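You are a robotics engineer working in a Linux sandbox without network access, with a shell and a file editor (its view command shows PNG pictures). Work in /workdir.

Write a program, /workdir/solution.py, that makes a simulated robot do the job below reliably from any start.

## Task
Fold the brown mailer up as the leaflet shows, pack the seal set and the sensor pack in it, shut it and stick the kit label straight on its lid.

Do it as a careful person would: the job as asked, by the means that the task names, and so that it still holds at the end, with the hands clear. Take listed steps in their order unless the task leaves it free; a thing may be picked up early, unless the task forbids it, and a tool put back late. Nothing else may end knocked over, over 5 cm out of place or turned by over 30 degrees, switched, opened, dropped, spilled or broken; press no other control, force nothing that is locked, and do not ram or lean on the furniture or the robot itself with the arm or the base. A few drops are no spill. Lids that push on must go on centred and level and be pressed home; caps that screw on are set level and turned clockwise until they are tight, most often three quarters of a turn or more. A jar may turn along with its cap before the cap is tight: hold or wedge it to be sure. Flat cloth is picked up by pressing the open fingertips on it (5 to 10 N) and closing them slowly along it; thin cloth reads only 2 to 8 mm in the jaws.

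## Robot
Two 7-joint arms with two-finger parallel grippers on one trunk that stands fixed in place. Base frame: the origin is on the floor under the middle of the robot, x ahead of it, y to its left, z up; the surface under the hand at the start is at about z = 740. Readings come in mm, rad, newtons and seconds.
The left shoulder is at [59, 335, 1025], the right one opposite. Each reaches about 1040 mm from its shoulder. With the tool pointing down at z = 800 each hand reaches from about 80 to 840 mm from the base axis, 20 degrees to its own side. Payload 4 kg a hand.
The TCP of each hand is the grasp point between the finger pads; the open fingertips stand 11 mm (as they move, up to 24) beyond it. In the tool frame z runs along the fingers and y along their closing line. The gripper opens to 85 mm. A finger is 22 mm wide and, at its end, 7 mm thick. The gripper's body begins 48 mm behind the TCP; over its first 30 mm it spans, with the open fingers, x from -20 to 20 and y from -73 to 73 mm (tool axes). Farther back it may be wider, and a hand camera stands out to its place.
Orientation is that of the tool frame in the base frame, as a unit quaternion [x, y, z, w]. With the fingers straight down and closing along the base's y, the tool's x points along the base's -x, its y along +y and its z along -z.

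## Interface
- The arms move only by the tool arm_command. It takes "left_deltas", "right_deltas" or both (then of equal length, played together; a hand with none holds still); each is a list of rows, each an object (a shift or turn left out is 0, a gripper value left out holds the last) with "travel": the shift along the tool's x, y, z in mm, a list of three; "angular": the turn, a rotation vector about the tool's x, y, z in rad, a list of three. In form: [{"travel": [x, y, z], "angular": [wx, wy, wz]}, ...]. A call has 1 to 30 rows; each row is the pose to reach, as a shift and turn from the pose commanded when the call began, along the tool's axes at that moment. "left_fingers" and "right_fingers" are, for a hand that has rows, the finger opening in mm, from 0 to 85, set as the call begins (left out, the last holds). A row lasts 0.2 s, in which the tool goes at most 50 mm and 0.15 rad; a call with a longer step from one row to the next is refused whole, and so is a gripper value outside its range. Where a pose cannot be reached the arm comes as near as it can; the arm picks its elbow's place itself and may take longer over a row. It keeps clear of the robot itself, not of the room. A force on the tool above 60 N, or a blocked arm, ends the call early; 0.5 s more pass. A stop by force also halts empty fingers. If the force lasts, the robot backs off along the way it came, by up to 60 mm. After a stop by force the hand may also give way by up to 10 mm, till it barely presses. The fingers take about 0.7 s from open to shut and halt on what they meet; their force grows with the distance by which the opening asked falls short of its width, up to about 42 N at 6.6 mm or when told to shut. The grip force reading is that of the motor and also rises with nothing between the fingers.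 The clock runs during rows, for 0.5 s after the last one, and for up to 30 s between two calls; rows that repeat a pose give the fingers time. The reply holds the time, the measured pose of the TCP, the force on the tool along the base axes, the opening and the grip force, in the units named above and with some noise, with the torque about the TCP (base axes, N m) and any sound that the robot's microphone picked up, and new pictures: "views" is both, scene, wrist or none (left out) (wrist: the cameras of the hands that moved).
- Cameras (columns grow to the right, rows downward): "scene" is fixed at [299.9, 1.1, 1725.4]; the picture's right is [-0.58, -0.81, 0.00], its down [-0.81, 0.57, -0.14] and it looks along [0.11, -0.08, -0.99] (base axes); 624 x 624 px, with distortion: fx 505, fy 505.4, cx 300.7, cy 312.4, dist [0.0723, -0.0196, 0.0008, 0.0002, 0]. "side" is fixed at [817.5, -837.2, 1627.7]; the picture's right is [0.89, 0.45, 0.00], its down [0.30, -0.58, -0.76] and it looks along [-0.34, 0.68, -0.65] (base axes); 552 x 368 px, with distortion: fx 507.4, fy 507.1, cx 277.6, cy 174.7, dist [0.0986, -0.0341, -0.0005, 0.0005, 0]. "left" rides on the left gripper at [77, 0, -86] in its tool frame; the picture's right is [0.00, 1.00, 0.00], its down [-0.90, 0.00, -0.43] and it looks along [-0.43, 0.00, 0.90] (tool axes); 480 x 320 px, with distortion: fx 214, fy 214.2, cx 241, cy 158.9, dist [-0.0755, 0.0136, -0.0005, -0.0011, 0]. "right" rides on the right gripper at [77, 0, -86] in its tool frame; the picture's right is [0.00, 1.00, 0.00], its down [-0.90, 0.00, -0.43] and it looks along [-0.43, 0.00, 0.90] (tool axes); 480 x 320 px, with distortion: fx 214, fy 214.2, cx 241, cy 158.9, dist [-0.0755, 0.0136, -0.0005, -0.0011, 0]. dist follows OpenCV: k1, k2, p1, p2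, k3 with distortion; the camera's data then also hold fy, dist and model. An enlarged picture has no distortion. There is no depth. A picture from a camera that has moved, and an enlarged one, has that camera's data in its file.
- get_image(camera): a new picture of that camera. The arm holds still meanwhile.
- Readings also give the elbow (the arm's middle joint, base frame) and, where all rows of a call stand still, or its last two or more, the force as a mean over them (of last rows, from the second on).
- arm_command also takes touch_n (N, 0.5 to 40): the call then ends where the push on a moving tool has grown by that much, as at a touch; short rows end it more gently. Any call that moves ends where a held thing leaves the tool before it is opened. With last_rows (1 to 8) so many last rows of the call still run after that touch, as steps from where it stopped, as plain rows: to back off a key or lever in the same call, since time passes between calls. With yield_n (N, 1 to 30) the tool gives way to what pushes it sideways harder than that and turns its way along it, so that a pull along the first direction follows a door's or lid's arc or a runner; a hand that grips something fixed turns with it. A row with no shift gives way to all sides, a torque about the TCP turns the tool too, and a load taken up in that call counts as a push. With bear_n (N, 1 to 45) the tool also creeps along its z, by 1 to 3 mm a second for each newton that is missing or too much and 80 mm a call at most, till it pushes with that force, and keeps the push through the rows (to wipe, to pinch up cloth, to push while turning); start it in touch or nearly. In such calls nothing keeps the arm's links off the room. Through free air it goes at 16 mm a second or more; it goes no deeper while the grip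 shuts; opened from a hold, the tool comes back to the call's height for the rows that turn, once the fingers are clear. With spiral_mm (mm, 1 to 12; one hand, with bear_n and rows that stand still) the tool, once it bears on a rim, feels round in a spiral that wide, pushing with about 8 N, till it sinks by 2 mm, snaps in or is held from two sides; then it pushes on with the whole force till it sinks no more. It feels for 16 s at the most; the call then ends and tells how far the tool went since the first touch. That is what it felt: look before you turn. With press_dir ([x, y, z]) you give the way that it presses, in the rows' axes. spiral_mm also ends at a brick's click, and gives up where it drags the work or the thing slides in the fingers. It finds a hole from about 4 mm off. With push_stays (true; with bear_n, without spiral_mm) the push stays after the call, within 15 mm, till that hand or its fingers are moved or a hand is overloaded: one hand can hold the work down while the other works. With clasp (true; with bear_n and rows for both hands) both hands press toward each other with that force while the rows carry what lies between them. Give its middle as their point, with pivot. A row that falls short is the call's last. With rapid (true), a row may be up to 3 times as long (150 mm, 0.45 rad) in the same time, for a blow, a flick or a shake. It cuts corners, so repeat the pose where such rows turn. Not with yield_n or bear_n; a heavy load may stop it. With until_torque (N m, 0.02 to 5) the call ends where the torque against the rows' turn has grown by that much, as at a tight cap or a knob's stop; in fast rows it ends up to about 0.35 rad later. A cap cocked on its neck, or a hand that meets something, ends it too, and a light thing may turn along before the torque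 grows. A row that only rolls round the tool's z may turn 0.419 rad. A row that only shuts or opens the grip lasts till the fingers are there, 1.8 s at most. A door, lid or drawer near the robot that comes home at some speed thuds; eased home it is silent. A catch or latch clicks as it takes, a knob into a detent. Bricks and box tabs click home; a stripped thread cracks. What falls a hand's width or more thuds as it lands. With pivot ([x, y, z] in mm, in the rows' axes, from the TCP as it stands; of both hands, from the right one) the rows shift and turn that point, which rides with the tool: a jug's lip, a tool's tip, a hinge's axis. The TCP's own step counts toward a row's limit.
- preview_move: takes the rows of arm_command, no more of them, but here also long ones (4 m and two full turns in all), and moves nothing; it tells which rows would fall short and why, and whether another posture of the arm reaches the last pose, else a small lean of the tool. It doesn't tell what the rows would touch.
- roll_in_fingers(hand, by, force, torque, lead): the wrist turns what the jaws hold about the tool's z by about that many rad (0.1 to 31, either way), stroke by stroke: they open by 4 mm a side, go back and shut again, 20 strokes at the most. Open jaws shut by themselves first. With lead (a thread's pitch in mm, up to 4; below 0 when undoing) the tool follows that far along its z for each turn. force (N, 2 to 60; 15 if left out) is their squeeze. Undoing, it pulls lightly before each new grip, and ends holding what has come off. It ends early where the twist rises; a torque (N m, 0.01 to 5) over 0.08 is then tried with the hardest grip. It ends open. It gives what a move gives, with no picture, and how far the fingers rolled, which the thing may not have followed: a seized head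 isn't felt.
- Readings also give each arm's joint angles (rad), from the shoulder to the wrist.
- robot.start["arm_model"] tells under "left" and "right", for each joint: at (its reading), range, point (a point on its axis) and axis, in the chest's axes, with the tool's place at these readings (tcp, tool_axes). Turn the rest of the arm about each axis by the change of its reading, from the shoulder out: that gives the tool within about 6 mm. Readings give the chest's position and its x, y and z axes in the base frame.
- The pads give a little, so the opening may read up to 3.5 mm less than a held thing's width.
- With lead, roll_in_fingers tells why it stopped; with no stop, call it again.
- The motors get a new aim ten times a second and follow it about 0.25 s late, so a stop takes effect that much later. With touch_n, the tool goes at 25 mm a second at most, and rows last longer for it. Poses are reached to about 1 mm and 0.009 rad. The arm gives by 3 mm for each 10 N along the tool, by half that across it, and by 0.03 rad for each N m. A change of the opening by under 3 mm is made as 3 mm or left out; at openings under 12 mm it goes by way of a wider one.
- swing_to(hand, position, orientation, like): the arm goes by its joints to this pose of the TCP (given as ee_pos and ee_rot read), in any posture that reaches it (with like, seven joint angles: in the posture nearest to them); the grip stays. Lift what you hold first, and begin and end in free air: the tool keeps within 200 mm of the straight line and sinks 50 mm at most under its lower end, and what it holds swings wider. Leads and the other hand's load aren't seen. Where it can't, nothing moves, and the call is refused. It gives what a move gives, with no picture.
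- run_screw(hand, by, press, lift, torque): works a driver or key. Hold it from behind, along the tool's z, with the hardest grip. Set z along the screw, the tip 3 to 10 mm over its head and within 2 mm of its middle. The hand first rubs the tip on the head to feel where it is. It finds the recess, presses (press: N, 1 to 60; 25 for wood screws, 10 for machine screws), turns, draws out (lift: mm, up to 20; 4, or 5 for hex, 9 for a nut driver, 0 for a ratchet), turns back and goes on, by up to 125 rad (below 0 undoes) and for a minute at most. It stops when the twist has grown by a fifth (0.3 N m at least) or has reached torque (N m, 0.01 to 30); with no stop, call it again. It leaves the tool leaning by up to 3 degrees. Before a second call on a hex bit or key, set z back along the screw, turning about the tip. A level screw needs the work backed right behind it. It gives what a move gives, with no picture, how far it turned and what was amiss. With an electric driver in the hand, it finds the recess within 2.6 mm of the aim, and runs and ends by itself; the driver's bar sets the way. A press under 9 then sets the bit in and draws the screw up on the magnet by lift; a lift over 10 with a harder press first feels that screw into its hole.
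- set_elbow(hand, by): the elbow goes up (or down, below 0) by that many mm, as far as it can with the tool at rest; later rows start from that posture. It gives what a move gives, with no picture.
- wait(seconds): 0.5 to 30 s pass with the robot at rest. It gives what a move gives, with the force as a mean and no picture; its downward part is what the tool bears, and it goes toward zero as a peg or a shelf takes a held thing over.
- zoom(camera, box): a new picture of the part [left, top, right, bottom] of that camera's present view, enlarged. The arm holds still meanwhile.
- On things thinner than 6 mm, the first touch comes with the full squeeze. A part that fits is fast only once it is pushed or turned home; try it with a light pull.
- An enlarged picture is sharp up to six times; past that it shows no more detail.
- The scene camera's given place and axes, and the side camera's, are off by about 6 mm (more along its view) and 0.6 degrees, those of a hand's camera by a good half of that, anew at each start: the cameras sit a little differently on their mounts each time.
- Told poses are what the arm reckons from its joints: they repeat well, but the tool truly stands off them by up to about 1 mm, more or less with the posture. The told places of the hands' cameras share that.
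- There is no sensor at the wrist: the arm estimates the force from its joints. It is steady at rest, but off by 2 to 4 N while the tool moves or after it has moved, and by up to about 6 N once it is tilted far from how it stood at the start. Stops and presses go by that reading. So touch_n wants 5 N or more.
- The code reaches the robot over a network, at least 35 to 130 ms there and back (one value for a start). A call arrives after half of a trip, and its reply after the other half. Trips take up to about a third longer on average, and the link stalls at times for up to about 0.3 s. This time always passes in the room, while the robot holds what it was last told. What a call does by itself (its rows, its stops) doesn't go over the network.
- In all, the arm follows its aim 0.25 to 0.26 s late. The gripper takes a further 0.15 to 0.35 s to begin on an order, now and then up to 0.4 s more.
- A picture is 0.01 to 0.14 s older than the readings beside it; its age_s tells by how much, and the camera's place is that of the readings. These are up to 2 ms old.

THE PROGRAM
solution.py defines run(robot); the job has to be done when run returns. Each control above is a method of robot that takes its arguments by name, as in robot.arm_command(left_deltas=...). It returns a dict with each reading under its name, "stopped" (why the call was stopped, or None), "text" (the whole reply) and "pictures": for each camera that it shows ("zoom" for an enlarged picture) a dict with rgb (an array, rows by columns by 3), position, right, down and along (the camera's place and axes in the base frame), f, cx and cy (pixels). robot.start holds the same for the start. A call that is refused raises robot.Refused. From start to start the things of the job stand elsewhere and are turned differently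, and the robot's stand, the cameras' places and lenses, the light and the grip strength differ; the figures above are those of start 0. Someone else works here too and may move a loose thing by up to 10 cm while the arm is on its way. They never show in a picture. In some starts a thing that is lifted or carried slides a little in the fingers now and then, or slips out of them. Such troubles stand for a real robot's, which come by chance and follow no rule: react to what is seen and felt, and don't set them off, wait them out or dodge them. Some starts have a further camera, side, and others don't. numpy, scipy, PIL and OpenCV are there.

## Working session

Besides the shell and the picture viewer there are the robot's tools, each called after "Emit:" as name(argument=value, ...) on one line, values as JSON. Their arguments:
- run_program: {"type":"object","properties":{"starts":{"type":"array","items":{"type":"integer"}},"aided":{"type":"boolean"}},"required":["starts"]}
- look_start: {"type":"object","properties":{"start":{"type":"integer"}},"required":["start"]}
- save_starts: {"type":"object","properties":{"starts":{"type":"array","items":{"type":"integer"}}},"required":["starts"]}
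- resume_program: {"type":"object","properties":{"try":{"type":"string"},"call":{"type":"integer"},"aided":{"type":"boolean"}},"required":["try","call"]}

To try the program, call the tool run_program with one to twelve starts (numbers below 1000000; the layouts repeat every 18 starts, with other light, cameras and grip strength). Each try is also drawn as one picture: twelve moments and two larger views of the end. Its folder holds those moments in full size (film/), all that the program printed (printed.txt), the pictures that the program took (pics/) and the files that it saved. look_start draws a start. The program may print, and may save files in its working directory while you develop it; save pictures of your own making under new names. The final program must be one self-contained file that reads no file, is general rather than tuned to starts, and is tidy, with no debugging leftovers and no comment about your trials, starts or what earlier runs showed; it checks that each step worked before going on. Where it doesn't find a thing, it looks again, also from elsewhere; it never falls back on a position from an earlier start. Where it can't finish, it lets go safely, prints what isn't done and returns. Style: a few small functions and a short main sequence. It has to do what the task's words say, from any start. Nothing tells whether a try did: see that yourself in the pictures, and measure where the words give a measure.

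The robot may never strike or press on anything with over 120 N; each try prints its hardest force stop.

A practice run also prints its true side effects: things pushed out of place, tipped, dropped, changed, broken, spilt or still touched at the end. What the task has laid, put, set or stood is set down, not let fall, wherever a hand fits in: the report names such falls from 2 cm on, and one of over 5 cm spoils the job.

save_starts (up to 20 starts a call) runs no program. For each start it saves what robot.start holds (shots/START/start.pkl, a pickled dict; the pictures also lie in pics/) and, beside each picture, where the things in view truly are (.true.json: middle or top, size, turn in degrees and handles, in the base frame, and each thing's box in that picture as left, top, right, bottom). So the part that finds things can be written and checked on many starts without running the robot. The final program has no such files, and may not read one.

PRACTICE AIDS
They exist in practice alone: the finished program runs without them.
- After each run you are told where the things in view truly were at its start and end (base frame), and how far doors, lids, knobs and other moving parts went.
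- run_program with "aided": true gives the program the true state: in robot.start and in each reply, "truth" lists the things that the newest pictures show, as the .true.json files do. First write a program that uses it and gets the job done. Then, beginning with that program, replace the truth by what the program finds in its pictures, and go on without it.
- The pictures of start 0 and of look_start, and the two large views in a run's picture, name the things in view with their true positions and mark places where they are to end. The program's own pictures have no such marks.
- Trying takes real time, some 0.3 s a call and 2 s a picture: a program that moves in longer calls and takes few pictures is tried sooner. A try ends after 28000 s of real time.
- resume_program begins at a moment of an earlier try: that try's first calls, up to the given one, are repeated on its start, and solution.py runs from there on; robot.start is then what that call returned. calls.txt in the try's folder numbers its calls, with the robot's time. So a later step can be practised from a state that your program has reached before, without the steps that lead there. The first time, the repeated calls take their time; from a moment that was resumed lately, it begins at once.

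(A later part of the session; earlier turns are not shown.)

Emit:
run_program(starts=[153,160,180,181,182,183,184,185,186,187,188,189])

```text
start 153: the program ran to its end; ended at 847 s after 469 calls; force stops 0; side effects: none; picture: runs/107_start153/film.png
truly, at the start (base frame, mm): brown mailer middle [436.0, -105.0, 741.0], turned -83.0 degrees; seal set middle [527.0, 307.0, 748.0], turned -28.0 degrees; brown mailer inside top [440.0, -105.0, 743.0], turned -83.0 degrees; sensor pack middle [298.0, 138.0, 748.0], turned 33.0 degrees; kit label middle [617.0, -364.0, 815.0], turned -115.0 degrees; brown mailer right wall top middle [454.0, -253.0, 741.0], turned to -0.0 degrees (shut 90.0, open 0.0); brown mailer right outer wall middle [450.0, -221.0, 741.0], turned to -0.0 degrees (shut 90.0, open 0.0); brown mailer right back ear middle [527.0, -202.0, 741.0], turned to 0.0 degrees (shut 90.0, open 0.0); brown mailer right inner wall middle [458.0, -284.0, 741.0], turned to -0.0 degrees (shut 90.0, open 0.0); brown mailer left inner wall middle [414.0, 73.0, 741.0], turned to -0.0 degrees (shut 90.0, open 0.0); brown mailer right front ear middle [371.0, -221.0, 741.0], turned to -0.0 degrees (shut 90.0, open 0.0); brown mailer right lid wing middle [605.0, -183.0, 741.0], turned to 0.0 degrees (shut 90.0, open 0.0); brown mailer left wall top middle [418.0, 42.0, 741.0], turned to -0.0 degrees (shut 90.0, open 0.0); brown mailer back wall middle [516.0, -96.0, 741.0], turned to -0.0 degrees (shut 90.0, open 0.0); brown mailer left back ear middle [501.0, 11.0, 741.0], turned to 0.0 degrees (shut 90.0, open 0.0); brown mailer left outer wall middle [422.0, 11.0, 741.0], turned to -0.0 degrees (shut 90.0, open 0.0)
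truly, at the end (base frame, mm): brown mailer middle [420.0, 93.0, 741.0], turned -87.0 degrees; seal set middle [426.0, 65.0, 751.0], turned 5.0 degrees; brown mailer inside top [424.0, 93.0, 743.0], turned -87.0 degrees; sensor pack middle [421.0, 132.0, 751.0], turned 2.0 degrees; kit label middle [421.0, 72.0, 798.0], turned -87.0 degrees; brown mailer left wall top middle [416.0, 178.0, 799.0], turned to 81.7 degrees (shut 90.0, open 0.0); brown mailer right wall top middle [425.0, 8.0, 799.0], turned to 80.1 degrees (shut 90.0, open 0.0); brown mailer left outer wall middle [416.0, 181.0, 770.0], turned to 89.6 degrees (shut 90.0, open 0.0); brown mailer right outer wall middle [425.0, 4.0, 770.0], turned to 89.6 degrees (shut 90.0, open 0.0); brown mailer left inner wall middle [416.0, 174.0, 772.0], turned to 97.5 degrees (shut 90.0, open 0.0); brown mailer right inner wall middle [425.0, 11.0, 772.0], turned to 99.1 degrees (shut 90.0, open 0.0); brown mailer left front ear middle [386.0, 176.0, 769.0], turned to 89.4 degrees (shut 90.0, open 0.0); brown mailer right front ear middle [395.0, 6.0, 769.0], turned to 89.4 degrees (shut 90.0, open 0.0); brown mailer left back ear middle [444.0, 179.0, 768.0], turned to 89.5 degrees (shut 90.0, open 0.0); brown mailer right back ear middle [453.0, 9.0, 768.0], turned to 89.5 degrees (shut 90.0, open 0.0); brown mailer left lid wing middle [418.0, 165.0, 776.0], turned to 103.1 degrees (shut 90.0, open 0.0)
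truly, parts that move: brown mailer right wall top turns from 90 (shut) to 0 (open) degrees: -0 at the start, -0.7 to 82.1 on the way, 80.1 at the end; brown mailer right outer wall turns from 90 (shut) to 0 (open) degrees: -0 at the start, -1.7 to 90.3 on the way, 89.6 at the end; brown mailer right back ear turns from 90 (shut) to 0 (open) degrees: 0 at the start, -44.9 to 169.6 on the way, 89.5 at the end; brown mailer right inner wall turns from 90 (shut) to 0 (open) degrees: -0 at the start, -0 to 114.4 on the way, 99.1 at the end; brown mailer left inner wall turns from 90 (shut) to 0 (open) degrees: -0 at the start, -0 to 137 on the way, 97.5 at the end; brown mailer right front ear turns from 90 (shut) to 0 (open) degrees: -0 at the start, -57.3 to 167.2 on the way, 89.4 at the end; brown mailer right lid wing turns from 90 (shut) to 0 (open) degrees: 0 at the start, 0 to 172 on the way, 102.8 at the end; brown mailer left wall top turns from 90 (shut) to 0 (open) degrees: -0 at the start, -0.5 to 84.3 on the way, 81.7 at the end

start 160: the program ran to its end; ended at 834 s after 453 calls; force stops 0; side effects: none; picture: runs/107_start160/film.png
truly, at the start (base frame, mm): brown mailer middle [490.0, 165.0, 741.0], turned -102.0 degrees; seal set middle [579.0, 488.0, 748.0], turned -169.0 degrees; brown mailer inside top [494.0, 164.0, 743.0], turned -102.0 degrees; sensor pack middle [739.0, 391.0, 748.0], turned -7.0 degrees; kit label middle [566.0, -307.0, 815.0], turned -87.0 degrees; brown mailer left inner wall middle [527.0, 341.0, 741.0], turned to -0.0 degrees (shut 90.0, open 0.0); brown mailer left wall top middle [521.0, 311.0, 741.0], turned to -0.0 degrees (shut 90.0, open 0.0); brown mailer left outer wall middle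 [514.0, 279.0, 741.0], turned to -0.0 degrees (shut 90.0, open 0.0); brown mailer left front ear middle [435.0, 286.0, 741.0], turned to -0.0 degrees (shut 90.0, open 0.0); brown mailer left back ear middle [589.0, 254.0, 741.0], turned to 0.0 degrees (shut 90.0, open 0.0); brown mailer right inner wall middle [453.0, -11.0, 741.0], turned to -0.0 degrees (shut 90.0, open 0.0); brown mailer right wall top middle [459.0, 19.0, 741.0], turned to -0.0 degrees (shut 90.0, open 0.0); brown mailer right front ear middle [391.0, 76.0, 741.0], turned to -0.0 degrees (shut 90.0, open 0.0); brown mailer right outer wall middle [466.0, 51.0, 741.0], turned to -0.0 degrees (shut 90.0, open 0.0); brown mailer front wall middle [412.0, 181.0, 741.0], turned to 0.0 degrees (shut 90.0, open 0.0); brown mailer left lid wing middle [665.0, 228.0, 741.0], turned to 0.0 degrees (shut 90.0, open 0.0)
truly, at the end (base frame, mm): brown mailer middle [419.0, 91.0, 741.0], turned -87.0 degrees; seal set middle [421.0, 63.0, 751.0], turned -177.0 degrees; brown mailer inside top [423.0, 91.0, 743.0], turned -87.0 degrees; sensor pack middle [419.0, 131.0, 751.0], turned 1.0 degrees; kit label middle [420.0, 67.0, 798.0], turned -87.0 degrees; brown mailer right wall top middle [423.0, 6.0, 799.0], turned to 78.0 degrees (shut 90.0, open 0.0); brown mailer left wall top middle [415.0, 176.0, 799.0], turned to 80.5 degrees (shut 90.0, open 0.0); brown mailer right outer wall middle [423.0, 2.0, 770.0], turned to 89.6 degrees (shut 90.0, open 0.0); brown mailer left outer wall middle [414.0, 179.0, 770.0], turned to 89.6 degrees (shut 90.0, open 0.0); brown mailer right inner wall middle [423.0, 9.0, 772.0], turned to 101.1 degrees (shut 90.0, open 0.0); brown mailer left inner wall middle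 [415.0, 172.0, 772.0], turned to 98.7 degrees (shut 90.0, open 0.0); brown mailer right front ear middle [393.0, 4.0, 769.0], turned to 89.5 degrees (shut 90.0, open 0.0); brown mailer right back ear middle [451.0, 7.0, 768.0], turned to 89.5 degrees (shut 90.0, open 0.0); brown mailer left front ear middle [385.0, 174.0, 769.0], turned to 89.4 degrees (shut 90.0, open 0.0); brown mailer left back ear middle [443.0, 177.0, 768.0], turned to 89.5 degrees (shut 90.0, open 0.0); brown mailer right lid wing middle [423.0, 18.0, 776.0], turned to 102.8 degrees (shut 90.0, open 0.0)
truly, parts that move: brown mailer left inner wall turns from 90 (shut) to 0 (open) degrees: -0 at the start, -0 to 111.4 on the way, 98.7 at the end; brown mailer left wall top turns from 90 (shut) to 0 (open) degrees: -0 at the start, -0.4 to 81.7 on the way, 80.5 at the end; brown mailer left outer wall turns from 90 (shut) to 0 (open) degrees: -0 at the start, -3.5 to 90.1 on the way, 89.6 at the end; brown mailer left front ear turns from 90 (shut) to 0 (open) degrees: -0 at the start, -65.6 to 162.4 on the way, 89.4 at the end; brown mailer left back ear turns from 90 (shut) to 0 (open) degrees: 0 at the start, -42.4 to 171.6 on the way, 89.5 at the end; brown mailer right inner wall turns from 90 (shut) to 0 (open) degrees: -0 at the start, -0 to 130.6 on the way, 101.1 at the end; brown mailer right wall top turns from 90 (shut) to 0 (open) degrees: -0 at the start, -1.2 to 81.8 on the way, 78 at the end; brown mailer right front ear turns from 90 (shut) to 0 (open) degrees: -0 at the start, -65.6 to 170.2 on the way, 89.5 at the end

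start 180: the program ran to its end; ended at 856 s after 471 calls; force stops 0; side effects: none; picture: runs/107_start180/film.png
truly, at the start (base frame, mm): brown mailer middle [368.0, -28.0, 741.0], turned -108.0 degrees; seal set middle [571.0, 192.0, 748.0], turned -169.0 degrees; brown mailer inside top [371.0, -29.0, 743.0], turned -108.0 degrees; sensor pack middle [469.0, 273.0, 748.0], turned 141.0 degrees; kit label middle [508.0, -305.0, 815.0], turned -79.0 degrees; brown mailer right lid wing middle [488.0, -171.0, 741.0], turned to 0.0 degrees (shut 90.0, open 0.0); label dispenser middle [592.0, -289.0, 797.0], turned -79.0 degrees; brown mailer left inner wall middle [424.0, 142.0, 741.0], turned to -0.0 degrees (shut 90.0, open 0.0); brown mailer lid middle [518.0, -78.0, 741.0], turned to -0.0 degrees (shut 90.0, open 0.0); brown mailer tuck flap middle [589.0, -102.0, 741.0], turned to -0.0 degrees (shut 90.0, open 0.0); brown mailer right back ear middle [408.0, -155.0, 741.0], turned to 0.0 degrees (shut 90.0, open 0.0); brown mailer left wall top middle [415.0, 113.0, 741.0], turned to -0.0 degrees (shut 90.0, open 0.0); brown mailer back wall middle [444.0, -53.0, 741.0], turned to -0.0 degrees (shut 90.0, open 0.0); brown mailer left back ear middle [476.0, 49.0, 741.0], turned to 0.0 degrees (shut 90.0, open 0.0); brown mailer left outer wall middle [405.0, 83.0, 741.0], turned to -0.0 degrees (shut 90.0, open 0.0); brown mailer left lid wing middle [549.0, 14.0, 741.0], turned to 0.0 degrees (shut 90.0, open 0.0)
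truly, at the end (base frame, mm): brown mailer middle [420.0, 92.0, 741.0], turned -88.0 degrees; seal set middle [427.0, 60.0, 751.0], turned -175.0 degrees; brown mailer inside top [424.0, 92.0, 743.0], turned -88.0 degrees; sensor pack middle [423.0, 129.0, 751.0], turned -179.0 degrees; kit label middle [424.0, 73.0, 798.0], turned -86.0 degrees; brown mailer left wall top middle [416.0, 177.0, 799.0], turned to 78.0 degrees (shut 90.0, open 0.0); brown mailer right wall top middle [423.0, 7.0, 799.0], turned to 80.8 degrees (shut 90.0, open 0.0); brown mailer left outer wall middle [416.0, 180.0, 770.0], turned to 89.6 degrees (shut 90.0, open 0.0); brown mailer right outer wall middle [423.0, 3.0, 770.0], turned to 89.6 degrees (shut 90.0, open 0.0); brown mailer left inner wall middle [416.0, 173.0, 772.0], turned to 101.1 degrees (shut 90.0, open 0.0); brown mailer left front ear middle [387.0, 176.0, 769.0], turned to 89.5 degrees (shut 90.0, open 0.0); brown mailer left back ear middle [445.0, 178.0, 768.0], turned to 89.5 degrees (shut 90.0, open 0.0); brown mailer right inner wall middle [423.0, 10.0, 772.0], turned to 98.4 degrees (shut 90.0, open 0.0); brown mailer right front ear middle [394.0, 5.0, 769.0], turned to 89.4 degrees (shut 90.0, open 0.0); brown mailer left lid wing middle [418.0, 164.0, 776.0], turned to 103.1 degrees (shut 90.0, open 0.0); brown mailer right back ear middle [452.0, 8.0, 768.0], turned to 89.5 degrees (shut 90.0, open 0.0)
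truly, parts that move: brown mailer right lid wing turns from 90 (shut) to 0 (open) degrees: 0 at the start, 0 to 172 on the way, 102.8 at the end; brown mailer left inner wall turns from 90 (shut) to 0 (open) degrees: -0 at the start, -0 to 138.2 on the way, 101.1 at the end; brown mailer lid turns from 90 (shut) to 0 (open) degrees: -0 at the start, -5.7 to 91.5 on the way, 91.5 at the end; brown mailer tuck flap turns from 90 (shut) to 0 (open) degrees: -0 at the start, -0 to 116 on the way, 88 at the end; brown mailer right back ear turns from 90 (shut) to 0 (open) degrees: 0 at the start, -45.4 to 171.4 on the way, 89.5 at the end; brown mailer left wall top turns from 90 (shut) to 0 (open) degrees: -0 at the start, -0.5 to 80.9 on the way, 78 at the end; brown mailer back wall turns from 90 (shut) to 0 (open) degrees: -0 at the start, -1.2 to 155.9 on the way, 91.1 at the end; brown mailer left back ear turns from 90 (shut) to 0 (open) degrees: 0 at the start, -45.4 to 171.9 on the way, 89.5 at the end

start 181: the program ran to its end; ended at 891 s after 476 calls; force stops 0; side effects: none; picture: runs/107_start181/film.png
truly, at the start (base frame, mm): brown mailer middle [347.0, 5.0, 741.0], turned -79.0 degrees; seal set middle [482.0, 299.0, 748.0], turned 54.0 degrees; brown mailer inside top [351.0, 5.0, 743.0], turned -79.0 degrees; sensor pack middle [406.0, 426.0, 748.0], turned 173.0 degrees; kit label middle [368.0, -288.0, 815.0], turned -98.0 degrees; brown mailer right lid wing middle [521.0, -61.0, 741.0], turned to 0.0 degrees (shut 90.0, open 0.0); label dispenser middle [452.0, -301.0, 797.0], turned -98.0 degrees; brown mailer right back ear middle [444.0, -86.0, 741.0], turned to 0.0 degrees (shut 90.0, open 0.0); brown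 mailer right inner wall middle [381.0, -172.0, 741.0], turned to -0.0 degrees (shut 90.0, open 0.0); brown mailer right wall top middle [375.0, -142.0, 741.0], turned to -0.0 degrees (shut 90.0, open 0.0); brown mailer right outer wall middle [369.0, -110.0, 741.0], turned to -0.0 degrees (shut 90.0, open 0.0); brown mailer lid middle [503.0, 34.0, 741.0], turned to -0.0 degrees (shut 90.0, open 0.0); brown mailer back wall middle [426.0, 20.0, 741.0], turned to -0.0 degrees (shut 90.0, open 0.0); leaflet middle [754.0, -1.0, 873.0], turned -88.0 degrees; brown mailer tuck flap middle [576.0, 48.0, 741.0], turned to -0.0 degrees (shut 90.0, open 0.0); brown mailer right front ear middle [290.0, -116.0, 741.0], turned to -0.0 degrees (shut 90.0, open 0.0)
truly, at the end (base frame, mm): brown mailer middle [419.0, 91.0, 741.0], turned -88.0 degrees; seal set middle [420.0, 65.0, 751.0], turned 1.0 degrees; brown mailer inside top [423.0, 91.0, 743.0], turned -88.0 degrees; sensor pack middle [420.0, 134.0, 751.0], turned -180.0 degrees; kit label middle [419.0, 70.0, 798.0], turned -90.0 degrees; label dispenser middle [452.0, -301.0, 797.0], turned -98.0 degrees; brown mailer right wall top middle [422.0, 6.0, 799.0], turned to 79.1 degrees (shut 90.0, open 0.0); brown mailer left wall top middle [416.0, 176.0, 799.0], turned to 80.8 degrees (shut 90.0, open 0.0); brown mailer right outer wall middle [422.0, 3.0, 770.0], turned to 89.6 degrees (shut 90.0, open 0.0); brown mailer left outer wall middle [415.0, 180.0, 770.0], turned to 89.6 degrees (shut 90.0, open 0.0); brown mailer right inner wall middle [422.0, 10.0, 772.0], turned to 100.1 degrees (shut 90.0, open 0.0); brown mailer left inner wall middle [416.0, 173.0, 772.0], turned to 98.4 degrees (shut 90.0,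 open 0.0); brown mailer right front ear middle [392.0, 5.0, 769.0], turned to 89.4 degrees (shut 90.0, open 0.0); brown mailer right back ear middle [450.0, 7.0, 768.0], turned to 89.5 degrees (shut 90.0, open 0.0); brown mailer left front ear middle [386.0, 175.0, 769.0], turned to 89.4 degrees (shut 90.0, open 0.0); brown mailer left back ear middle [444.0, 177.0, 768.0], turned to 89.5 degrees (shut 90.0, open 0.0)
truly, parts that move: brown mailer right lid wing turns from 90 (shut) to 0 (open) degrees: 0 at the start, 0 to 172 on the way, 102.7 at the end; brown mailer right back ear turns from 90 (shut) to 0 (open) degrees: 0 at the start, -49.5 to 172 on the way, 89.5 at the end; brown mailer right inner wall turns from 90 (shut) to 0 (open) degrees: -0 at the start, -0 to 130.6 on the way, 100.1 at the end; brown mailer right wall top turns from 90 (shut) to 0 (open) degrees: -0 at the start, -2.7 to 83.2 on the way, 79.1 at the end; brown mailer right outer wall turns from 90 (shut) to 0 (open) degrees: -0 at the start, -1.2 to 90.5 on the way, 89.6 at the end; brown mailer lid turns from 90 (shut) to 0 (open) degrees: -0 at the start, -7.6 to 91.5 on the way, 91.5 at the end; brown mailer back wall turns from 90 (shut) to 0 (open) degrees: -0 at the start, -1.3 to 156.9 on the way, 91.2 at the end; brown mailer tuck flap turns from 90 (shut) to 0 (open) degrees: -0 at the start, -0 to 116 on the way, 88 at the end

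start 182: the program ran to its end; ended at 843 s after 458 calls; force stops 0; side effects: none; picture: runs/107_start182/film.png
truly, at the start (base frame, mm): brown mailer middle [357.0, -27.0, 741.0], turned -71.0 degrees; seal set middle [460.0, 379.0, 748.0], turned 177.0 degrees; brown mailer inside top [361.0, -26.0, 743.0], turned -71.0 degrees; sensor pack middle [259.0, 218.0, 748.0], turned 160.0 degrees; kit label middle [519.0, -386.0, 815.0], turned -95.0 degrees; brown mailer right back ear middle [466.0, -103.0, 741.0], turned to 0.0 degrees (shut 90.0, open 0.0); brown mailer right lid wing middle [539.0, -68.0, 741.0], turned to 0.0 degrees (shut 90.0, open 0.0); brown mailer right inner wall middle [416.0, -197.0, 741.0], turned to -0.0 degrees (shut 90.0, open 0.0); brown mailer right wall top middle [406.0, -168.0, 741.0], turned to -0.0 degrees (shut 90.0, open 0.0); brown mailer left lid wing middle [475.0, 117.0, 741.0], turned to 0.0 degrees (shut 90.0, open 0.0); brown mailer right outer wall middle [395.0, -138.0, 741.0], turned to -0.0 degrees (shut 90.0, open 0.0); brown mailer left back ear middle [396.0, 100.0, 741.0], turned to 0.0 degrees (shut 90.0, open 0.0); brown mailer back wall middle [433.0, -1.0, 741.0], turned to -0.0 degrees (shut 90.0, open 0.0); brown mailer lid middle [507.0, 25.0, 741.0], turned to -0.0 degrees (shut 90.0, open 0.0); brown mailer right front ear middle [318.0, -154.0, 741.0], turned to -0.0 degrees (shut 90.0, open 0.0); brown mailer tuck flap middle [577.0, 49.0, 741.0], turned to -0.0 degrees (shut 90.0, open 0.0)
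truly, at the end (base frame, mm): brown mailer middle [419.0, 91.0, 741.0], turned -87.0 degrees; seal set middle [424.0, 63.0, 751.0], turned -177.0 degrees; brown mailer inside top [423.0, 91.0, 743.0], turned -87.0 degrees; sensor pack middle [420.0, 132.0, 751.0], turned -178.0 degrees; kit label middle [422.0, 70.0, 798.0], turned -87.0 degrees; brown mailer left wall top middle [414.0, 176.0, 799.0], turned to 83.5 degrees (shut 90.0, open 0.0); brown mailer right wall top middle [423.0, 6.0, 799.0], turned to 76.4 degrees (shut 90.0, open 0.0); brown mailer left outer wall middle [414.0, 179.0, 770.0], turned to 89.5 degrees (shut 90.0, open 0.0); brown mailer right outer wall middle [424.0, 2.0, 770.0], turned to 89.7 degrees (shut 90.0, open 0.0); brown mailer left inner wall middle [415.0, 172.0, 772.0], turned to 95.7 degrees (shut 90.0, open 0.0); brown mailer right inner wall middle [423.0, 9.0, 772.0], turned to 102.7 degrees (shut 90.0, open 0.0); brown mailer left front ear middle [385.0, 174.0, 769.0], turned to 89.4 degrees (shut 90.0, open 0.0); brown mailer left back ear middle [443.0, 177.0, 768.0], turned to 89.5 degrees (shut 90.0, open 0.0); brown mailer right front ear middle [394.0, 4.0, 769.0], turned to 89.5 degrees (shut 90.0, open 0.0); brown mailer right back ear middle [452.0, 7.0, 768.0], turned to 89.5 degrees (shut 90.0, open 0.0); brown mailer left lid wing middle [416.0, 163.0, 776.0], turned to 103.2 degrees (shut 90.0, open 0.0)
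truly, parts that move: brown mailer right back ear turns from 90 (shut) to 0 (open) degrees: 0 at the start, -47.3 to 170.8 on the way, 89.5 at the end; brown mailer right lid wing turns from 90 (shut) to 0 (open) degrees: 0 at the start, 0 to 172 on the way, 102.8 at the end; brown mailer right inner wall turns from 90 (shut) to 0 (open) degrees: -0 at the start, -0 to 132.8 on the way, 102.7 at the end; brown mailer right wall top turns from 90 (shut) to 0 (open) degrees: -0 at the start, -2.5 to 81 on the way, 76.4 at the end; brown mailer left lid wing turns from 90 (shut) to 0 (open) degrees: 0 at the start, 0 to 172 on the way, 103.2 at the end; brown mailer right outer wall turns from 90 (shut) to 0 (open) degrees: -0 at the start, -1.3 to 90.5 on the way, 89.7 at the end; brown mailer left back ear turns from 90 (shut) to 0 (open) degrees: 0 at the start, -47.3 to 167.3 on the way, 89.5 at the end; brown mailer back wall turns from 90 (shut) to 0 (open) degrees: -0 at the start, -1.4 to 156.4 on the way, 91.1 at the end

start 183: the program ran to its end; ended at 846 s after 461 calls; force stops 0; side effects: none; picture: runs/107_start183/film.png
truly, at the start (base frame, mm): brown mailer middle [340.0, -116.0, 741.0], turned -103.0 degrees; seal set middle [569.0, 50.0, 748.0], turned -91.0 degrees; brown mailer inside top [344.0, -117.0, 743.0], turned -103.0 degrees; sensor pack middle [483.0, 130.0, 748.0], turned -122.0 degrees; kit label middle [465.0, -415.0, 815.0], turned -127.0 degrees; brown mailer left back ear middle [440.0, -29.0, 741.0], turned to 0.0 degrees (shut 90.0, open 0.0); brown mailer left inner wall middle [380.0, 59.0, 741.0], turned to -0.0 degrees (shut 90.0, open 0.0); brown mailer left wall top middle [373.0,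 29.0, 741.0], turned to -0.0 degrees (shut 90.0, open 0.0); brown mailer left outer wall middle [366.0, -2.0, 741.0], turned to -0.0 degrees (shut 90.0, open 0.0); brown mailer left lid wing middle [517.0, -56.0, 741.0], turned to 0.0 degrees (shut 90.0, open 0.0); brown mailer left front ear middle [287.0, 6.0, 741.0], turned to -0.0 degrees (shut 90.0, open 0.0); brown mailer back wall middle [418.0, -134.0, 741.0], turned to -0.0 degrees (shut 90.0, open 0.0); brown mailer lid middle [495.0, -152.0, 741.0], turned to -0.0 degrees (shut 90.0, open 0.0); brown mailer tuck flap middle [567.0, -168.0, 741.0], turned to -0.0 degrees (shut 90.0, open 0.0); brown mailer right lid wing middle [473.0, -247.0, 741.0], turned to 0.0 degrees (shut 90.0, open 0.0); brown mailer front wall middle [262.0, -99.0, 741.0], turned to 0.0 degrees (shut 90.0, open 0.0)
truly, at the end (base frame, mm): brown mailer middle [419.0, 92.0, 741.0], turned -88.0 degrees; seal set middle [426.0, 62.0, 751.0], turned -178.0 degrees; brown mailer inside top [423.0, 92.0, 743.0], turned -88.0 degrees; sensor pack middle [421.0, 130.0, 751.0], turned -177.0 degrees; kit label middle [421.0, 70.0, 798.0], turned -86.0 degrees; brown mailer left wall top middle [416.0, 177.0, 799.0], turned to 79.5 degrees (shut 90.0, open 0.0); brown mailer right wall top middle [423.0, 7.0, 799.0], turned to 78.6 degrees (shut 90.0, open 0.0); brown mailer left outer wall middle [415.0, 180.0, 770.0], turned to 89.6 degrees (shut 90.0, open 0.0); brown mailer right outer wall middle [423.0, 3.0, 770.0], turned to 89.6 degrees (shut 90.0, open 0.0); brown mailer left inner wall middle [416.0, 173.0, 772.0], turned to 99.7 degrees (shut 90.0, open 0.0); brown mailer right inner wall middle [423.0, 10.0, 772.0], turned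 to 100.5 degrees (shut 90.0, open 0.0); brown mailer left front ear middle [386.0, 175.0, 769.0], turned to 89.4 degrees (shut 90.0, open 0.0); brown mailer left back ear middle [444.0, 178.0, 768.0], turned to 89.5 degrees (shut 90.0, open 0.0); brown mailer right front ear middle [393.0, 5.0, 769.0], turned to 89.5 degrees (shut 90.0, open 0.0); brown mailer right back ear middle [451.0, 8.0, 768.0], turned to 89.5 degrees (shut 90.0, open 0.0); brown mailer left lid wing middle [417.0, 164.0, 776.0], turned to 103.1 degrees (shut 90.0, open 0.0)
truly, parts that move: brown mailer left back ear turns from 90 (shut) to 0 (open) degrees: 0 at the start, -42.6 to 171.2 on the way, 89.5 at the end; brown mailer left inner wall turns from 90 (shut) to 0 (open) degrees: -0 at the start, -0 to 137.3 on the way, 99.7 at the end; brown mailer left wall top turns from 90 (shut) to 0 (open) degrees: -0 at the start, -0.9 to 81.6 on the way, 79.5 at the end; brown mailer left outer wall turns from 90 (shut) to 0 (open) degrees: -0 at the start, -3.8 to 90.5 on the way, 89.6 at the end; brown mailer left lid wing turns from 90 (shut) to 0 (open) degrees: 0 at the start, 0 to 172 on the way, 103.1 at the end; brown mailer left front ear turns from 90 (shut) to 0 (open) degrees: -0 at the start, -52.8 to 168.6 on the way, 89.4 at the end; brown mailer back wall turns from 90 (shut) to 0 (open) degrees: -0 at the start, -1.3 to 154.9 on the way, 91.2 at the end; brown mailer lid turns from 90 (shut) to 0 (open) degrees: -0 at the start, -3.9 to 91.5 on the way, 91.5 at the end

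start 184: the program ran to its end; ended at 878 s after 464 calls; force stops 0; side effects: none; picture: runs/107_start184/film.png
truly, at the start (base frame, mm): brown mailer middle [421.0, 29.0, 741.0], turned -108.0 degrees; seal set middle [475.0, 371.0, 748.0], turned 19.0 degrees; brown mailer inside top [425.0, 27.0, 743.0], turned -108.0 degrees; sensor pack middle [625.0, 271.0, 748.0], turned 149.0 degrees; kit label middle [569.0, -244.0, 815.0], turned -120.0 degrees; brown mailer right lid wing middle [541.0, -114.0, 741.0], turned to 0.0 degrees (shut 90.0, open 0.0); brown mailer right back ear middle [462.0, -98.0, 741.0], turned to 0.0 degrees (shut 90.0, open 0.0); brown mailer lid middle [572.0, -21.0, 741.0], turned to -0.0 degrees (shut 90.0, open 0.0); label dispenser middle [643.0, -286.0, 797.0], turned -120.0 degrees; brown mailer back wall middle [497.0, 3.0, 741.0], turned to -0.0 degrees (shut 90.0, open 0.0); brown mailer tuck flap middle [643.0, -44.0, 741.0], turned to -0.0 degrees (shut 90.0, open 0.0); brown mailer left inner wall middle [477.0, 199.0, 741.0], turned to -0.0 degrees (shut 90.0, open 0.0); brown mailer right outer wall middle [385.0, -83.0, 741.0], turned to -0.0 degrees (shut 90.0, open 0.0); brown mailer right wall top middle [375.0, -113.0, 741.0], turned to -0.0 degrees (shut 90.0, open 0.0); brown mailer right inner wall middle [365.0, -142.0, 741.0], turned to -0.0 degrees (shut 90.0, open 0.0); brown mailer left wall top middle [468.0, 170.0, 741.0], turned to -0.0 degrees (shut 90.0, open 0.0)
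truly, at the end (base frame, mm): brown mailer middle [420.0, 90.0, 741.0], turned -86.0 degrees; seal set middle [423.0, 61.0, 751.0], turned 3.0 degrees; brown mailer inside top [424.0, 91.0, 743.0], turned -86.0 degrees; sensor pack middle [418.0, 131.0, 751.0], turned -178.0 degrees; kit label middle [424.0, 73.0, 798.0], turned -87.0 degrees; brown mailer left wall top middle [414.0, 176.0, 799.0], turned to 82.1 degrees (shut 90.0, open 0.0); brown mailer right wall top middle [425.0, 5.0, 799.0], turned to 77.3 degrees (shut 90.0, open 0.0); brown mailer left outer wall middle [414.0, 179.0, 770.0], turned to 89.6 degrees (shut 90.0, open 0.0); brown mailer right outer wall middle [425.0, 2.0, 770.0], turned to 89.6 degrees (shut 90.0, open 0.0); brown mailer right inner wall middle [425.0, 9.0, 772.0], turned to 101.8 degrees (shut 90.0, open 0.0); brown mailer left inner wall middle [415.0, 172.0, 772.0], turned to 97.1 degrees (shut 90.0, open 0.0); brown mailer right front ear middle [396.0, 4.0, 769.0], turned to 89.5 degrees (shut 90.0, open 0.0); brown mailer left front ear middle [385.0, 174.0, 769.0], turned to 89.4 degrees (shut 90.0, open 0.0); brown mailer left back ear middle [443.0, 177.0, 768.0], turned to 89.5 degrees (shut 90.0, open 0.0); brown mailer right back ear middle [454.0, 7.0, 768.0], turned to 89.5 degrees (shut 90.0, open 0.0); brown mailer left lid wing middle [416.0, 163.0, 776.0], turned to 103.2 degrees (shut 90.0, open 0.0)
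truly, parts that move: brown mailer right lid wing turns from 90 (shut) to 0 (open) degrees: 0 at the start, 0 to 172 on the way, 102.9 at the end; brown mailer right back ear turns from 90 (shut) to 0 (open) degrees: 0 at the start, -42.4 to 166.7 on the way, 89.5 at the end; brown mailer lid turns from 90 (shut) to 0 (open) degrees: -0 at the start, -3.7 to 91.5 on the way, 91.5 at the end; brown mailer back wall turns from 90 (shut) to 0 (open) degrees: -0 at the start, -1.4 to 154.8 on the way, 91.1 at the end; brown mailer tuck flap turns from 90 (shut) to 0 (open) degrees: -0 at the start, -0 to 116 on the way, 88 at the end; brown mailer left inner wall turns from 90 (shut) to 0 (open) degrees: -0 at the start, -0 to 111 on the way, 97.1 at the end; brown mailer right outer wall turns from 90 (shut) to 0 (open) degrees: -0 at the start, -1.3 to 90.5 on the way, 89.6 at the end; brown mailer right wall top turns from 90 (shut) to 0 (open) degrees: -0 at the start, -2.6 to 80 on the way, 77.3 at the end

start 185: the program ran to its end; ended at 885 s after 467 calls; force stops 0; side effects: none; picture: runs/107_start185/film.png
truly, at the start (base frame, mm): brown mailer middle [450.0, -52.0, 741.0], turned -128.0 degrees; seal set middle [667.0, 173.0, 748.0], turned -129.0 degrees; brown mailer inside top [454.0, -54.0, 743.0], turned -128.0 degrees; sensor pack middle [611.0, 409.0, 748.0], turned -58.0 degrees; kit label middle [550.0, -387.0, 815.0], turned -72.0 degrees; brown mailer left inner wall middle [561.0, 90.0, 741.0], turned to -0.0 degrees (shut 90.0, open 0.0); brown mailer left front ear middle [454.0, 81.0, 741.0], turned to -0.0 degrees (shut 90.0, open 0.0); brown mailer left wall top middle [542.0, 66.0, 741.0], turned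 to -0.0 degrees (shut 90.0, open 0.0); brown mailer left outer wall middle [522.0, 41.0, 741.0], turned to -0.0 degrees (shut 90.0, open 0.0); brown mailer right back ear middle [447.0, -185.0, 741.0], turned to 0.0 degrees (shut 90.0, open 0.0); brown mailer right outer wall middle [379.0, -144.0, 741.0], turned to -0.0 degrees (shut 90.0, open 0.0); brown mailer right wall top middle [359.0, -169.0, 741.0], turned to -0.0 degrees (shut 90.0, open 0.0); brown mailer right inner wall middle [340.0, -194.0, 741.0], turned to -0.0 degrees (shut 90.0, open 0.0); brown mailer right lid wing middle [516.0, -226.0, 741.0], turned to 0.0 degrees (shut 90.0, open 0.0); brown mailer back wall middle [514.0, -101.0, 741.0], turned to -0.0 degrees (shut 90.0, open 0.0); brown mailer right front ear middle [322.0, -88.0, 741.0], turned to -0.0 degrees (shut 90.0, open 0.0)
truly, at the end (base frame, mm): brown mailer middle [416.0, 91.0, 741.0], turned -89.0 degrees; seal set middle [422.0, 60.0, 751.0], turned -178.0 degrees; brown mailer inside top [420.0, 91.0, 743.0], turned -89.0 degrees; sensor pack middle [420.0, 131.0, 751.0], turned 0.0 degrees; kit label middle [418.0, 71.0, 798.0], turned -87.0 degrees; brown mailer right wall top middle [418.0, 6.0, 799.0], turned to 81.8 degrees (shut 90.0, open 0.0); brown mailer left wall top middle [414.0, 177.0, 799.0], turned to 80.3 degrees (shut 90.0, open 0.0); brown mailer right outer wall middle [418.0, 3.0, 770.0], turned to 89.6 degrees (shut 90.0, open 0.0); brown mailer left outer wall middle [414.0, 180.0, 770.0], turned to 89.6 degrees (shut 90.0, open 0.0); brown mailer right inner wall middle [418.0, 10.0, 772.0], turned to 97.4 degrees (shut 90.0, open 0.0); brown mailer left inner wall middle [414.0, 173.0, 772.0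], turned to 98.9 degrees (shut 90.0, open 0.0); brown mailer right front ear middle [388.0, 6.0, 769.0], turned to 89.4 degrees (shut 90.0, open 0.0); brown mailer left front ear middle [385.0, 176.0, 769.0], turned to 89.4 degrees (shut 90.0, open 0.0); brown mailer right back ear middle [446.0, 7.0, 768.0], turned to 89.5 degrees (shut 90.0, open 0.0); brown mailer left back ear middle [443.0, 177.0, 768.0], turned to 89.5 degrees (shut 90.0, open 0.0); brown mailer right lid wing middle [418.0, 19.0, 776.0], turned to 102.8 degrees (shut 90.0, open 0.0)
truly, parts that move: brown mailer left inner wall turns from 90 (shut) to 0 (open) degrees: -0 at the start, -0 to 137.4 on the way, 98.9 at the end; brown mailer left front ear turns from 90 (shut) to 0 (open) degrees: -0 at the start, -44.6 to 166.5 on the way, 89.4 at the end; brown mailer left wall top turns from 90 (shut) to 0 (open) degrees: -0 at the start, -0.2 to 82.6 on the way, 80.3 at the end; brown mailer left outer wall turns from 90 (shut) to 0 (open) degrees: -0 at the start, -3.6 to 90.6 on the way, 89.6 at the end; brown mailer right back ear turns from 90 (shut) to 0 (open) degrees: 0 at the start, -44.2 to 167.2 on the way, 89.5 at the end; brown mailer right outer wall turns from 90 (shut) to 0 (open) degrees: -0 at the start, -1.3 to 90.5 on the way, 89.6 at the end; brown mailer right wall top turns from 90 (shut) to 0 (open) degrees: -0 at the start, -0.8 to 85.5 on the way, 81.8 at the end; brown mailer right inner wall turns from 90 (shut) to 0 (open) degrees: -0 at the start, -0 to 121.2 on the way, 97.4 at the end

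start 186: the program ran to its end; ended at 956 s after 517 calls; force stops 0; side effects: none; picture: runs/107_start186/film.png
truly, at the start (base frame, mm): brown mailer middle [549.0, 11.0, 741.0], turned 105.0 degrees; seal set middle [328.0, 288.0, 748.0], turned -137.0 degrees; brown mailer inside top [545.0, 10.0, 743.0], turned 105.0 degrees; sensor pack middle [527.0, 354.0, 748.0], turned 108.0 degrees; kit label middle [507.0, -370.0, 815.0], turned -59.0 degrees; brown mailer right inner wall middle [504.0, 186.0, 741.0], turned to -0.0 degrees (shut 90.0, open 0.0); brown mailer right wall top middle [512.0, 156.0, 741.0], turned to -0.0 degrees (shut 90.0, open 0.0); brown mailer left lid wing middle [420.0, -123.0, 741.0], turned to 0.0 degrees (shut 90.0, open 0.0); brown mailer right outer wall middle [520.0, 125.0, 741.0], turned to -0.0 degrees (shut 90.0, open 0.0); brown mailer left back ear middle [500.0, -112.0, 741.0], turned to 0.0 degrees (shut 90.0, open 0.0); brown mailer lid middle [396.0, -28.0, 741.0], turned to -0.0 degrees (shut 90.0, open 0.0); brown mailer right back ear middle [446.0, 96.0, 741.0], turned to 0.0 degrees (shut 90.0, open 0.0); brown mailer back wall middle [472.0, -9.0, 741.0], turned to -0.0 degrees (shut 90.0, open 0.0); brown mailer right front ear middle [598.0, 135.0, 741.0], turned to -0.0 degrees (shut 90.0, open 0.0); brown mailer left outer wall middle [578.0, -102.0, 741.0], turned to -0.0 degrees (shut 90.0, open 0.0); brown mailer tuck flap middle [323.0, -47.0, 741.0], turned to -0.0 degrees (shut 90.0, open 0.0)
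truly, at the end (base frame, mm): brown mailer middle [417.0, 90.0, 741.0], turned -88.0 degrees; seal set middle [423.0, 61.0, 751.0], turned -178.0 degrees; brown mailer inside top [421.0, 90.0, 743.0], turned -88.0 degrees; sensor pack middle [423.0, 131.0, 751.0], turned 2.0 degrees; kit label middle [419.0, 69.0, 798.0], turned -87.0 degrees; brown mailer left wall top middle [414.0, 175.0, 799.0], turned to 83.0 degrees (shut 90.0, open 0.0); brown mailer right wall top middle [420.0, 5.0, 799.0], turned to 90.1 degrees (shut 90.0, open 0.0); brown mailer right outer wall middle [420.0, 2.0, 770.0], turned to 89.5 degrees (shut 90.0, open 0.0); brown mailer left outer wall middle [414.0, 179.0, 770.0], turned to 89.5 degrees (shut 90.0, open 0.0); brown mailer left inner wall middle [414.0, 171.0, 772.0], turned to 96.3 degrees (shut 90.0, open 0.0); brown mailer right inner wall middle [420.0, 9.0, 771.0], turned to 89.2 degrees (shut 90.0, open 0.0); brown mailer left front ear middle [385.0, 174.0, 769.0], turned to 89.4 degrees (shut 90.0, open 0.0); brown mailer right front ear middle [391.0, 4.0, 769.0], turned to 89.4 degrees (shut 90.0, open 0.0); brown mailer right back ear middle [449.0, 6.0, 768.0], turned to 89.4 degrees (shut 90.0, open 0.0); brown mailer left back ear middle [442.0, 176.0, 768.0], turned to 89.5 degrees (shut 90.0, open 0.0); brown mailer right lid wing middle [421.0, 18.0, 776.0], turned to 102.6 degrees (shut 90.0, open 0.0)
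truly, parts that move: brown mailer right inner wall turns from 90 (shut) to 0 (open) degrees: -0 at the start, -0 to 120.7 on the way, 89.2 at the end; brown mailer right wall top turns from 90 (shut) to 0 (open) degrees: -0 at the start, -0.8 to 95 on the way, 90.1 at the end; brown mailer left lid wing turns from 90 (shut) to 0 (open) degrees: 0 at the start, 0 to 172 on the way, 103.1 at the end; brown mailer right outer wall turns from 90 (shut) to 0 (open) degrees: -0 at the start, -1.3 to 90.5 on the way, 89.5 at the end; brown mailer left back ear turns from 90 (shut) to 0 (open) degrees: 0 at the start, -41.1 to 168.4 on the way, 89.5 at the end; brown mailer lid turns from 90 (shut) to 0 (open) degrees: -0 at the start, -3.1 to 91.5 on the way, 91.5 at the end; brown mailer right back ear turns from 90 (shut) to 0 (open) degrees: 0 at the start, -41.1 to 165.8 on the way, 89.4 at the end; brown mailer back wall turns from 90 (shut) to 0 (open) degrees: -0 at the start, -1.3 to 154.5 on the way, 91.2 at the end

start 187: the program ran to its end; ended at 891 s after 473 calls; force stops 0; side effects: none; picture: runs/107_start187/film.png
truly, at the start (base frame, mm): brown mailer middle [332.0, -89.0, 741.0], turned -74.0 degrees; seal set middle [362.0, 184.0, 748.0], turned 19.0 degrees; brown mailer inside top [336.0, -88.0, 743.0], turned -74.0 degrees; sensor pack middle [614.0, 227.0, 748.0], turned 106.0 degrees; kit label middle [497.0, -364.0, 815.0], turned -69.0 degrees; label dispenser middle [576.0, -333.0, 797.0], turned -69.0 degrees; brown mailer right back ear middle [437.0, -172.0, 741.0], turned to 0.0 degrees (shut 90.0, open 0.0); brown mailer right lid wing middle [512.0, -140.0, 741.0], turned to 0.0 degrees (shut 90.0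, open 0.0); brown mailer right inner wall middle [381.0, -263.0, 741.0], turned to -0.0 degrees (shut 90.0, open 0.0); brown mailer right wall top middle [373.0, -233.0, 741.0], turned to -0.0 degrees (shut 90.0, open 0.0); brown mailer right outer wall middle [364.0, -202.0, 741.0], turned to -0.0 degrees (shut 90.0, open 0.0); brown mailer left lid wing middle [459.0, 48.0, 741.0], turned to 0.0 degrees (shut 90.0, open 0.0); brown mailer left back ear middle [379.0, 35.0, 741.0], turned to 0.0 degrees (shut 90.0, open 0.0); brown mailer back wall middle [410.0, -68.0, 741.0], turned to -0.0 degrees (shut 90.0, open 0.0); brown mailer lid middle [485.0, -46.0, 741.0], turned to -0.0 degrees (shut 90.0, open 0.0); brown mailer left inner wall middle [284.0, 84.0, 741.0], turned to -0.0 degrees (shut 90.0, open 0.0)
truly, at the end (base frame, mm): brown mailer middle [422.0, 91.0, 741.0], turned -87.0 degrees; seal set middle [422.0, 62.0, 751.0], turned 3.0 degrees; brown mailer inside top [426.0, 91.0, 743.0], turned -87.0 degrees; sensor pack middle [422.0, 131.0, 751.0], turned 2.0 degrees; kit label middle [425.0, 72.0, 798.0], turned -88.0 degrees; brown mailer right wall top middle [426.0, 6.0, 799.0], turned to 78.4 degrees (shut 90.0, open 0.0); brown mailer left wall top middle [419.0, 176.0, 799.0], turned to 80.8 degrees (shut 90.0, open 0.0); brown mailer right outer wall middle [426.0, 3.0, 770.0], turned to 89.6 degrees (shut 90.0, open 0.0); brown mailer left outer wall middle [418.0, 180.0, 770.0], turned to 89.6 degrees (shut 90.0, open 0.0); brown mailer right inner wall middle [426.0, 10.0, 772.0], turned to 100.7 degrees (shut 90.0, open 0.0); brown mailer right front ear middle [397.0, 5.0, 769.0], turned to 89.5 degrees (shut 90.0, open 0.0);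 brown mailer left inner wall middle [419.0, 173.0, 772.0], turned to 98.4 degrees (shut 90.0, open 0.0); brown mailer right back ear middle [454.0, 8.0, 768.0], turned to 89.5 degrees (shut 90.0, open 0.0); brown mailer left front ear middle [389.0, 175.0, 769.0], turned to 89.4 degrees (shut 90.0, open 0.0); brown mailer left back ear middle [447.0, 178.0, 768.0], turned to 89.5 degrees (shut 90.0, open 0.0); brown mailer right lid wing middle [426.0, 19.0, 776.0], turned to 102.8 degrees (shut 90.0, open 0.0)
truly, parts that move: brown mailer right back ear turns from 90 (shut) to 0 (open) degrees: 0 at the start, -41.8 to 171.9 on the way, 89.5 at the end; brown mailer right lid wing turns from 90 (shut) to 0 (open) degrees: 0 at the start, 0 to 172 on the way, 102.8 at the end; brown mailer right inner wall turns from 90 (shut) to 0 (open) degrees: -0 at the start, -0 to 132 on the way, 100.7 at the end; brown mailer right wall top turns from 90 (shut) to 0 (open) degrees: -0 at the start, -2.5 to 82.9 on the way, 78.4 at the end; brown mailer right outer wall turns from 90 (shut) to 0 (open) degrees: -0 at the start, -1.3 to 90.5 on the way, 89.6 at the end; brown mailer left lid wing turns from 90 (shut) to 0 (open) degrees: 0 at the start, 0 to 172 on the way, 103.1 at the end; brown mailer left back ear turns from 90 (shut) to 0 (open) degrees: 0 at the start, -41.8 to 170.3 on the way, 89.5 at the end; brown mailer back wall turns from 90 (shut) to 0 (open) degrees: -0 at the start, -1.4 to 154.6 on the way, 91.1 at the end

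start 188: the program ran to its end; ended at 837 s after 446 calls; force stops 0; side effects: none; picture: runs/107_start188/film.png
truly, at the start (base frame, mm): brown mailer middle [366.0, 74.0, 741.0], turned -89.0 degrees; seal set middle [653.0, 215.0, 748.0], turned 74.0 degrees; brown mailer inside top [370.0, 74.0, 743.0], turned -89.0 degrees; sensor pack middle [493.0, 295.0, 748.0], turned -128.0 degrees; kit label middle [525.0, -258.0, 815.0], turned -95.0 degrees; brown mailer right outer wall middle [367.0, -43.0, 741.0], turned to -0.0 degrees (shut 90.0, open 0.0); brown mailer left inner wall middle [363.0, 254.0, 741.0], turned to -0.0 degrees (shut 90.0, open 0.0); brown mailer right wall top middle [368.0, -75.0, 741.0], turned to -0.0 degrees (shut 90.0, open 0.0); brown mailer right inner wall middle [368.0, -106.0, 741.0], turned to -0.0 degrees (shut 90.0, open 0.0); brown mailer right back ear middle [446.0, -32.0, 741.0], turned to 0.0 degrees (shut 90.0, open 0.0); brown mailer left lid wing middle [523.0, 174.0, 741.0], turned to 0.0 degrees (shut 90.0, open 0.0); brown mailer left back ear middle [443.0, 182.0, 741.0], turned to 0.0 degrees (shut 90.0, open 0.0); brown mailer right front ear middle [289.0, -35.0, 741.0], turned to -0.0 degrees (shut 90.0, open 0.0); brown mailer left wall top middle [364.0, 223.0, 741.0], turned to -0.0 degrees (shut 90.0, open 0.0); brown mailer left outer wall middle [364.0, 191.0, 741.0], turned to -0.0 degrees (shut 90.0, open 0.0); brown mailer back wall middle [446.0, 75.0, 741.0], turned to -0.0 degrees (shut 90.0, open 0.0)
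truly, at the end (base frame, mm): brown mailer middle [422.0, 90.0, 741.0], turned -85.0 degrees; seal set middle [430.0, 62.0, 751.0], turned 4.0 degrees; brown mailer inside top [426.0, 90.0, 743.0], turned -85.0 degrees; sensor pack middle [427.0, 132.0, 751.0], turned -178.0 degrees; kit label middle [426.0, 71.0, 798.0], turned -84.0 degrees; brown mailer right wall top middle [430.0, 5.0, 799.0], turned to 81.7 degrees (shut 90.0, open 0.0); brown mailer left wall top middle [415.0, 175.0, 799.0], turned to 81.2 degrees (shut 90.0, open 0.0); label dispenser middle [610.0, -265.0, 797.0], turned -95.0 degrees; brown mailer right outer wall middle [430.0, 1.0, 770.0], turned to 89.6 degrees (shut 90.0, open 0.0); brown mailer left outer wall middle [415.0, 178.0, 770.0], turned to 89.6 degrees (shut 90.0, open 0.0); brown mailer right inner wall middle [429.0, 9.0, 772.0], turned to 97.5 degrees (shut 90.0, open 0.0); brown mailer left inner wall middle [415.0, 171.0, 772.0], turned to 98.0 degrees (shut 90.0, open 0.0); brown mailer right front ear middle [401.0, 2.0, 769.0], turned to 89.4 degrees (shut 90.0, open 0.0); brown mailer right back ear middle [458.0, 7.0, 768.0], turned to 89.5 degrees (shut 90.0, open 0.0); brown mailer left front ear middle [386.0, 172.0, 769.0], turned to 89.4 degrees (shut 90.0, open 0.0); brown mailer left back ear middle [444.0, 177.0, 768.0], turned to 89.5 degrees (shut 90.0, open 0.0)
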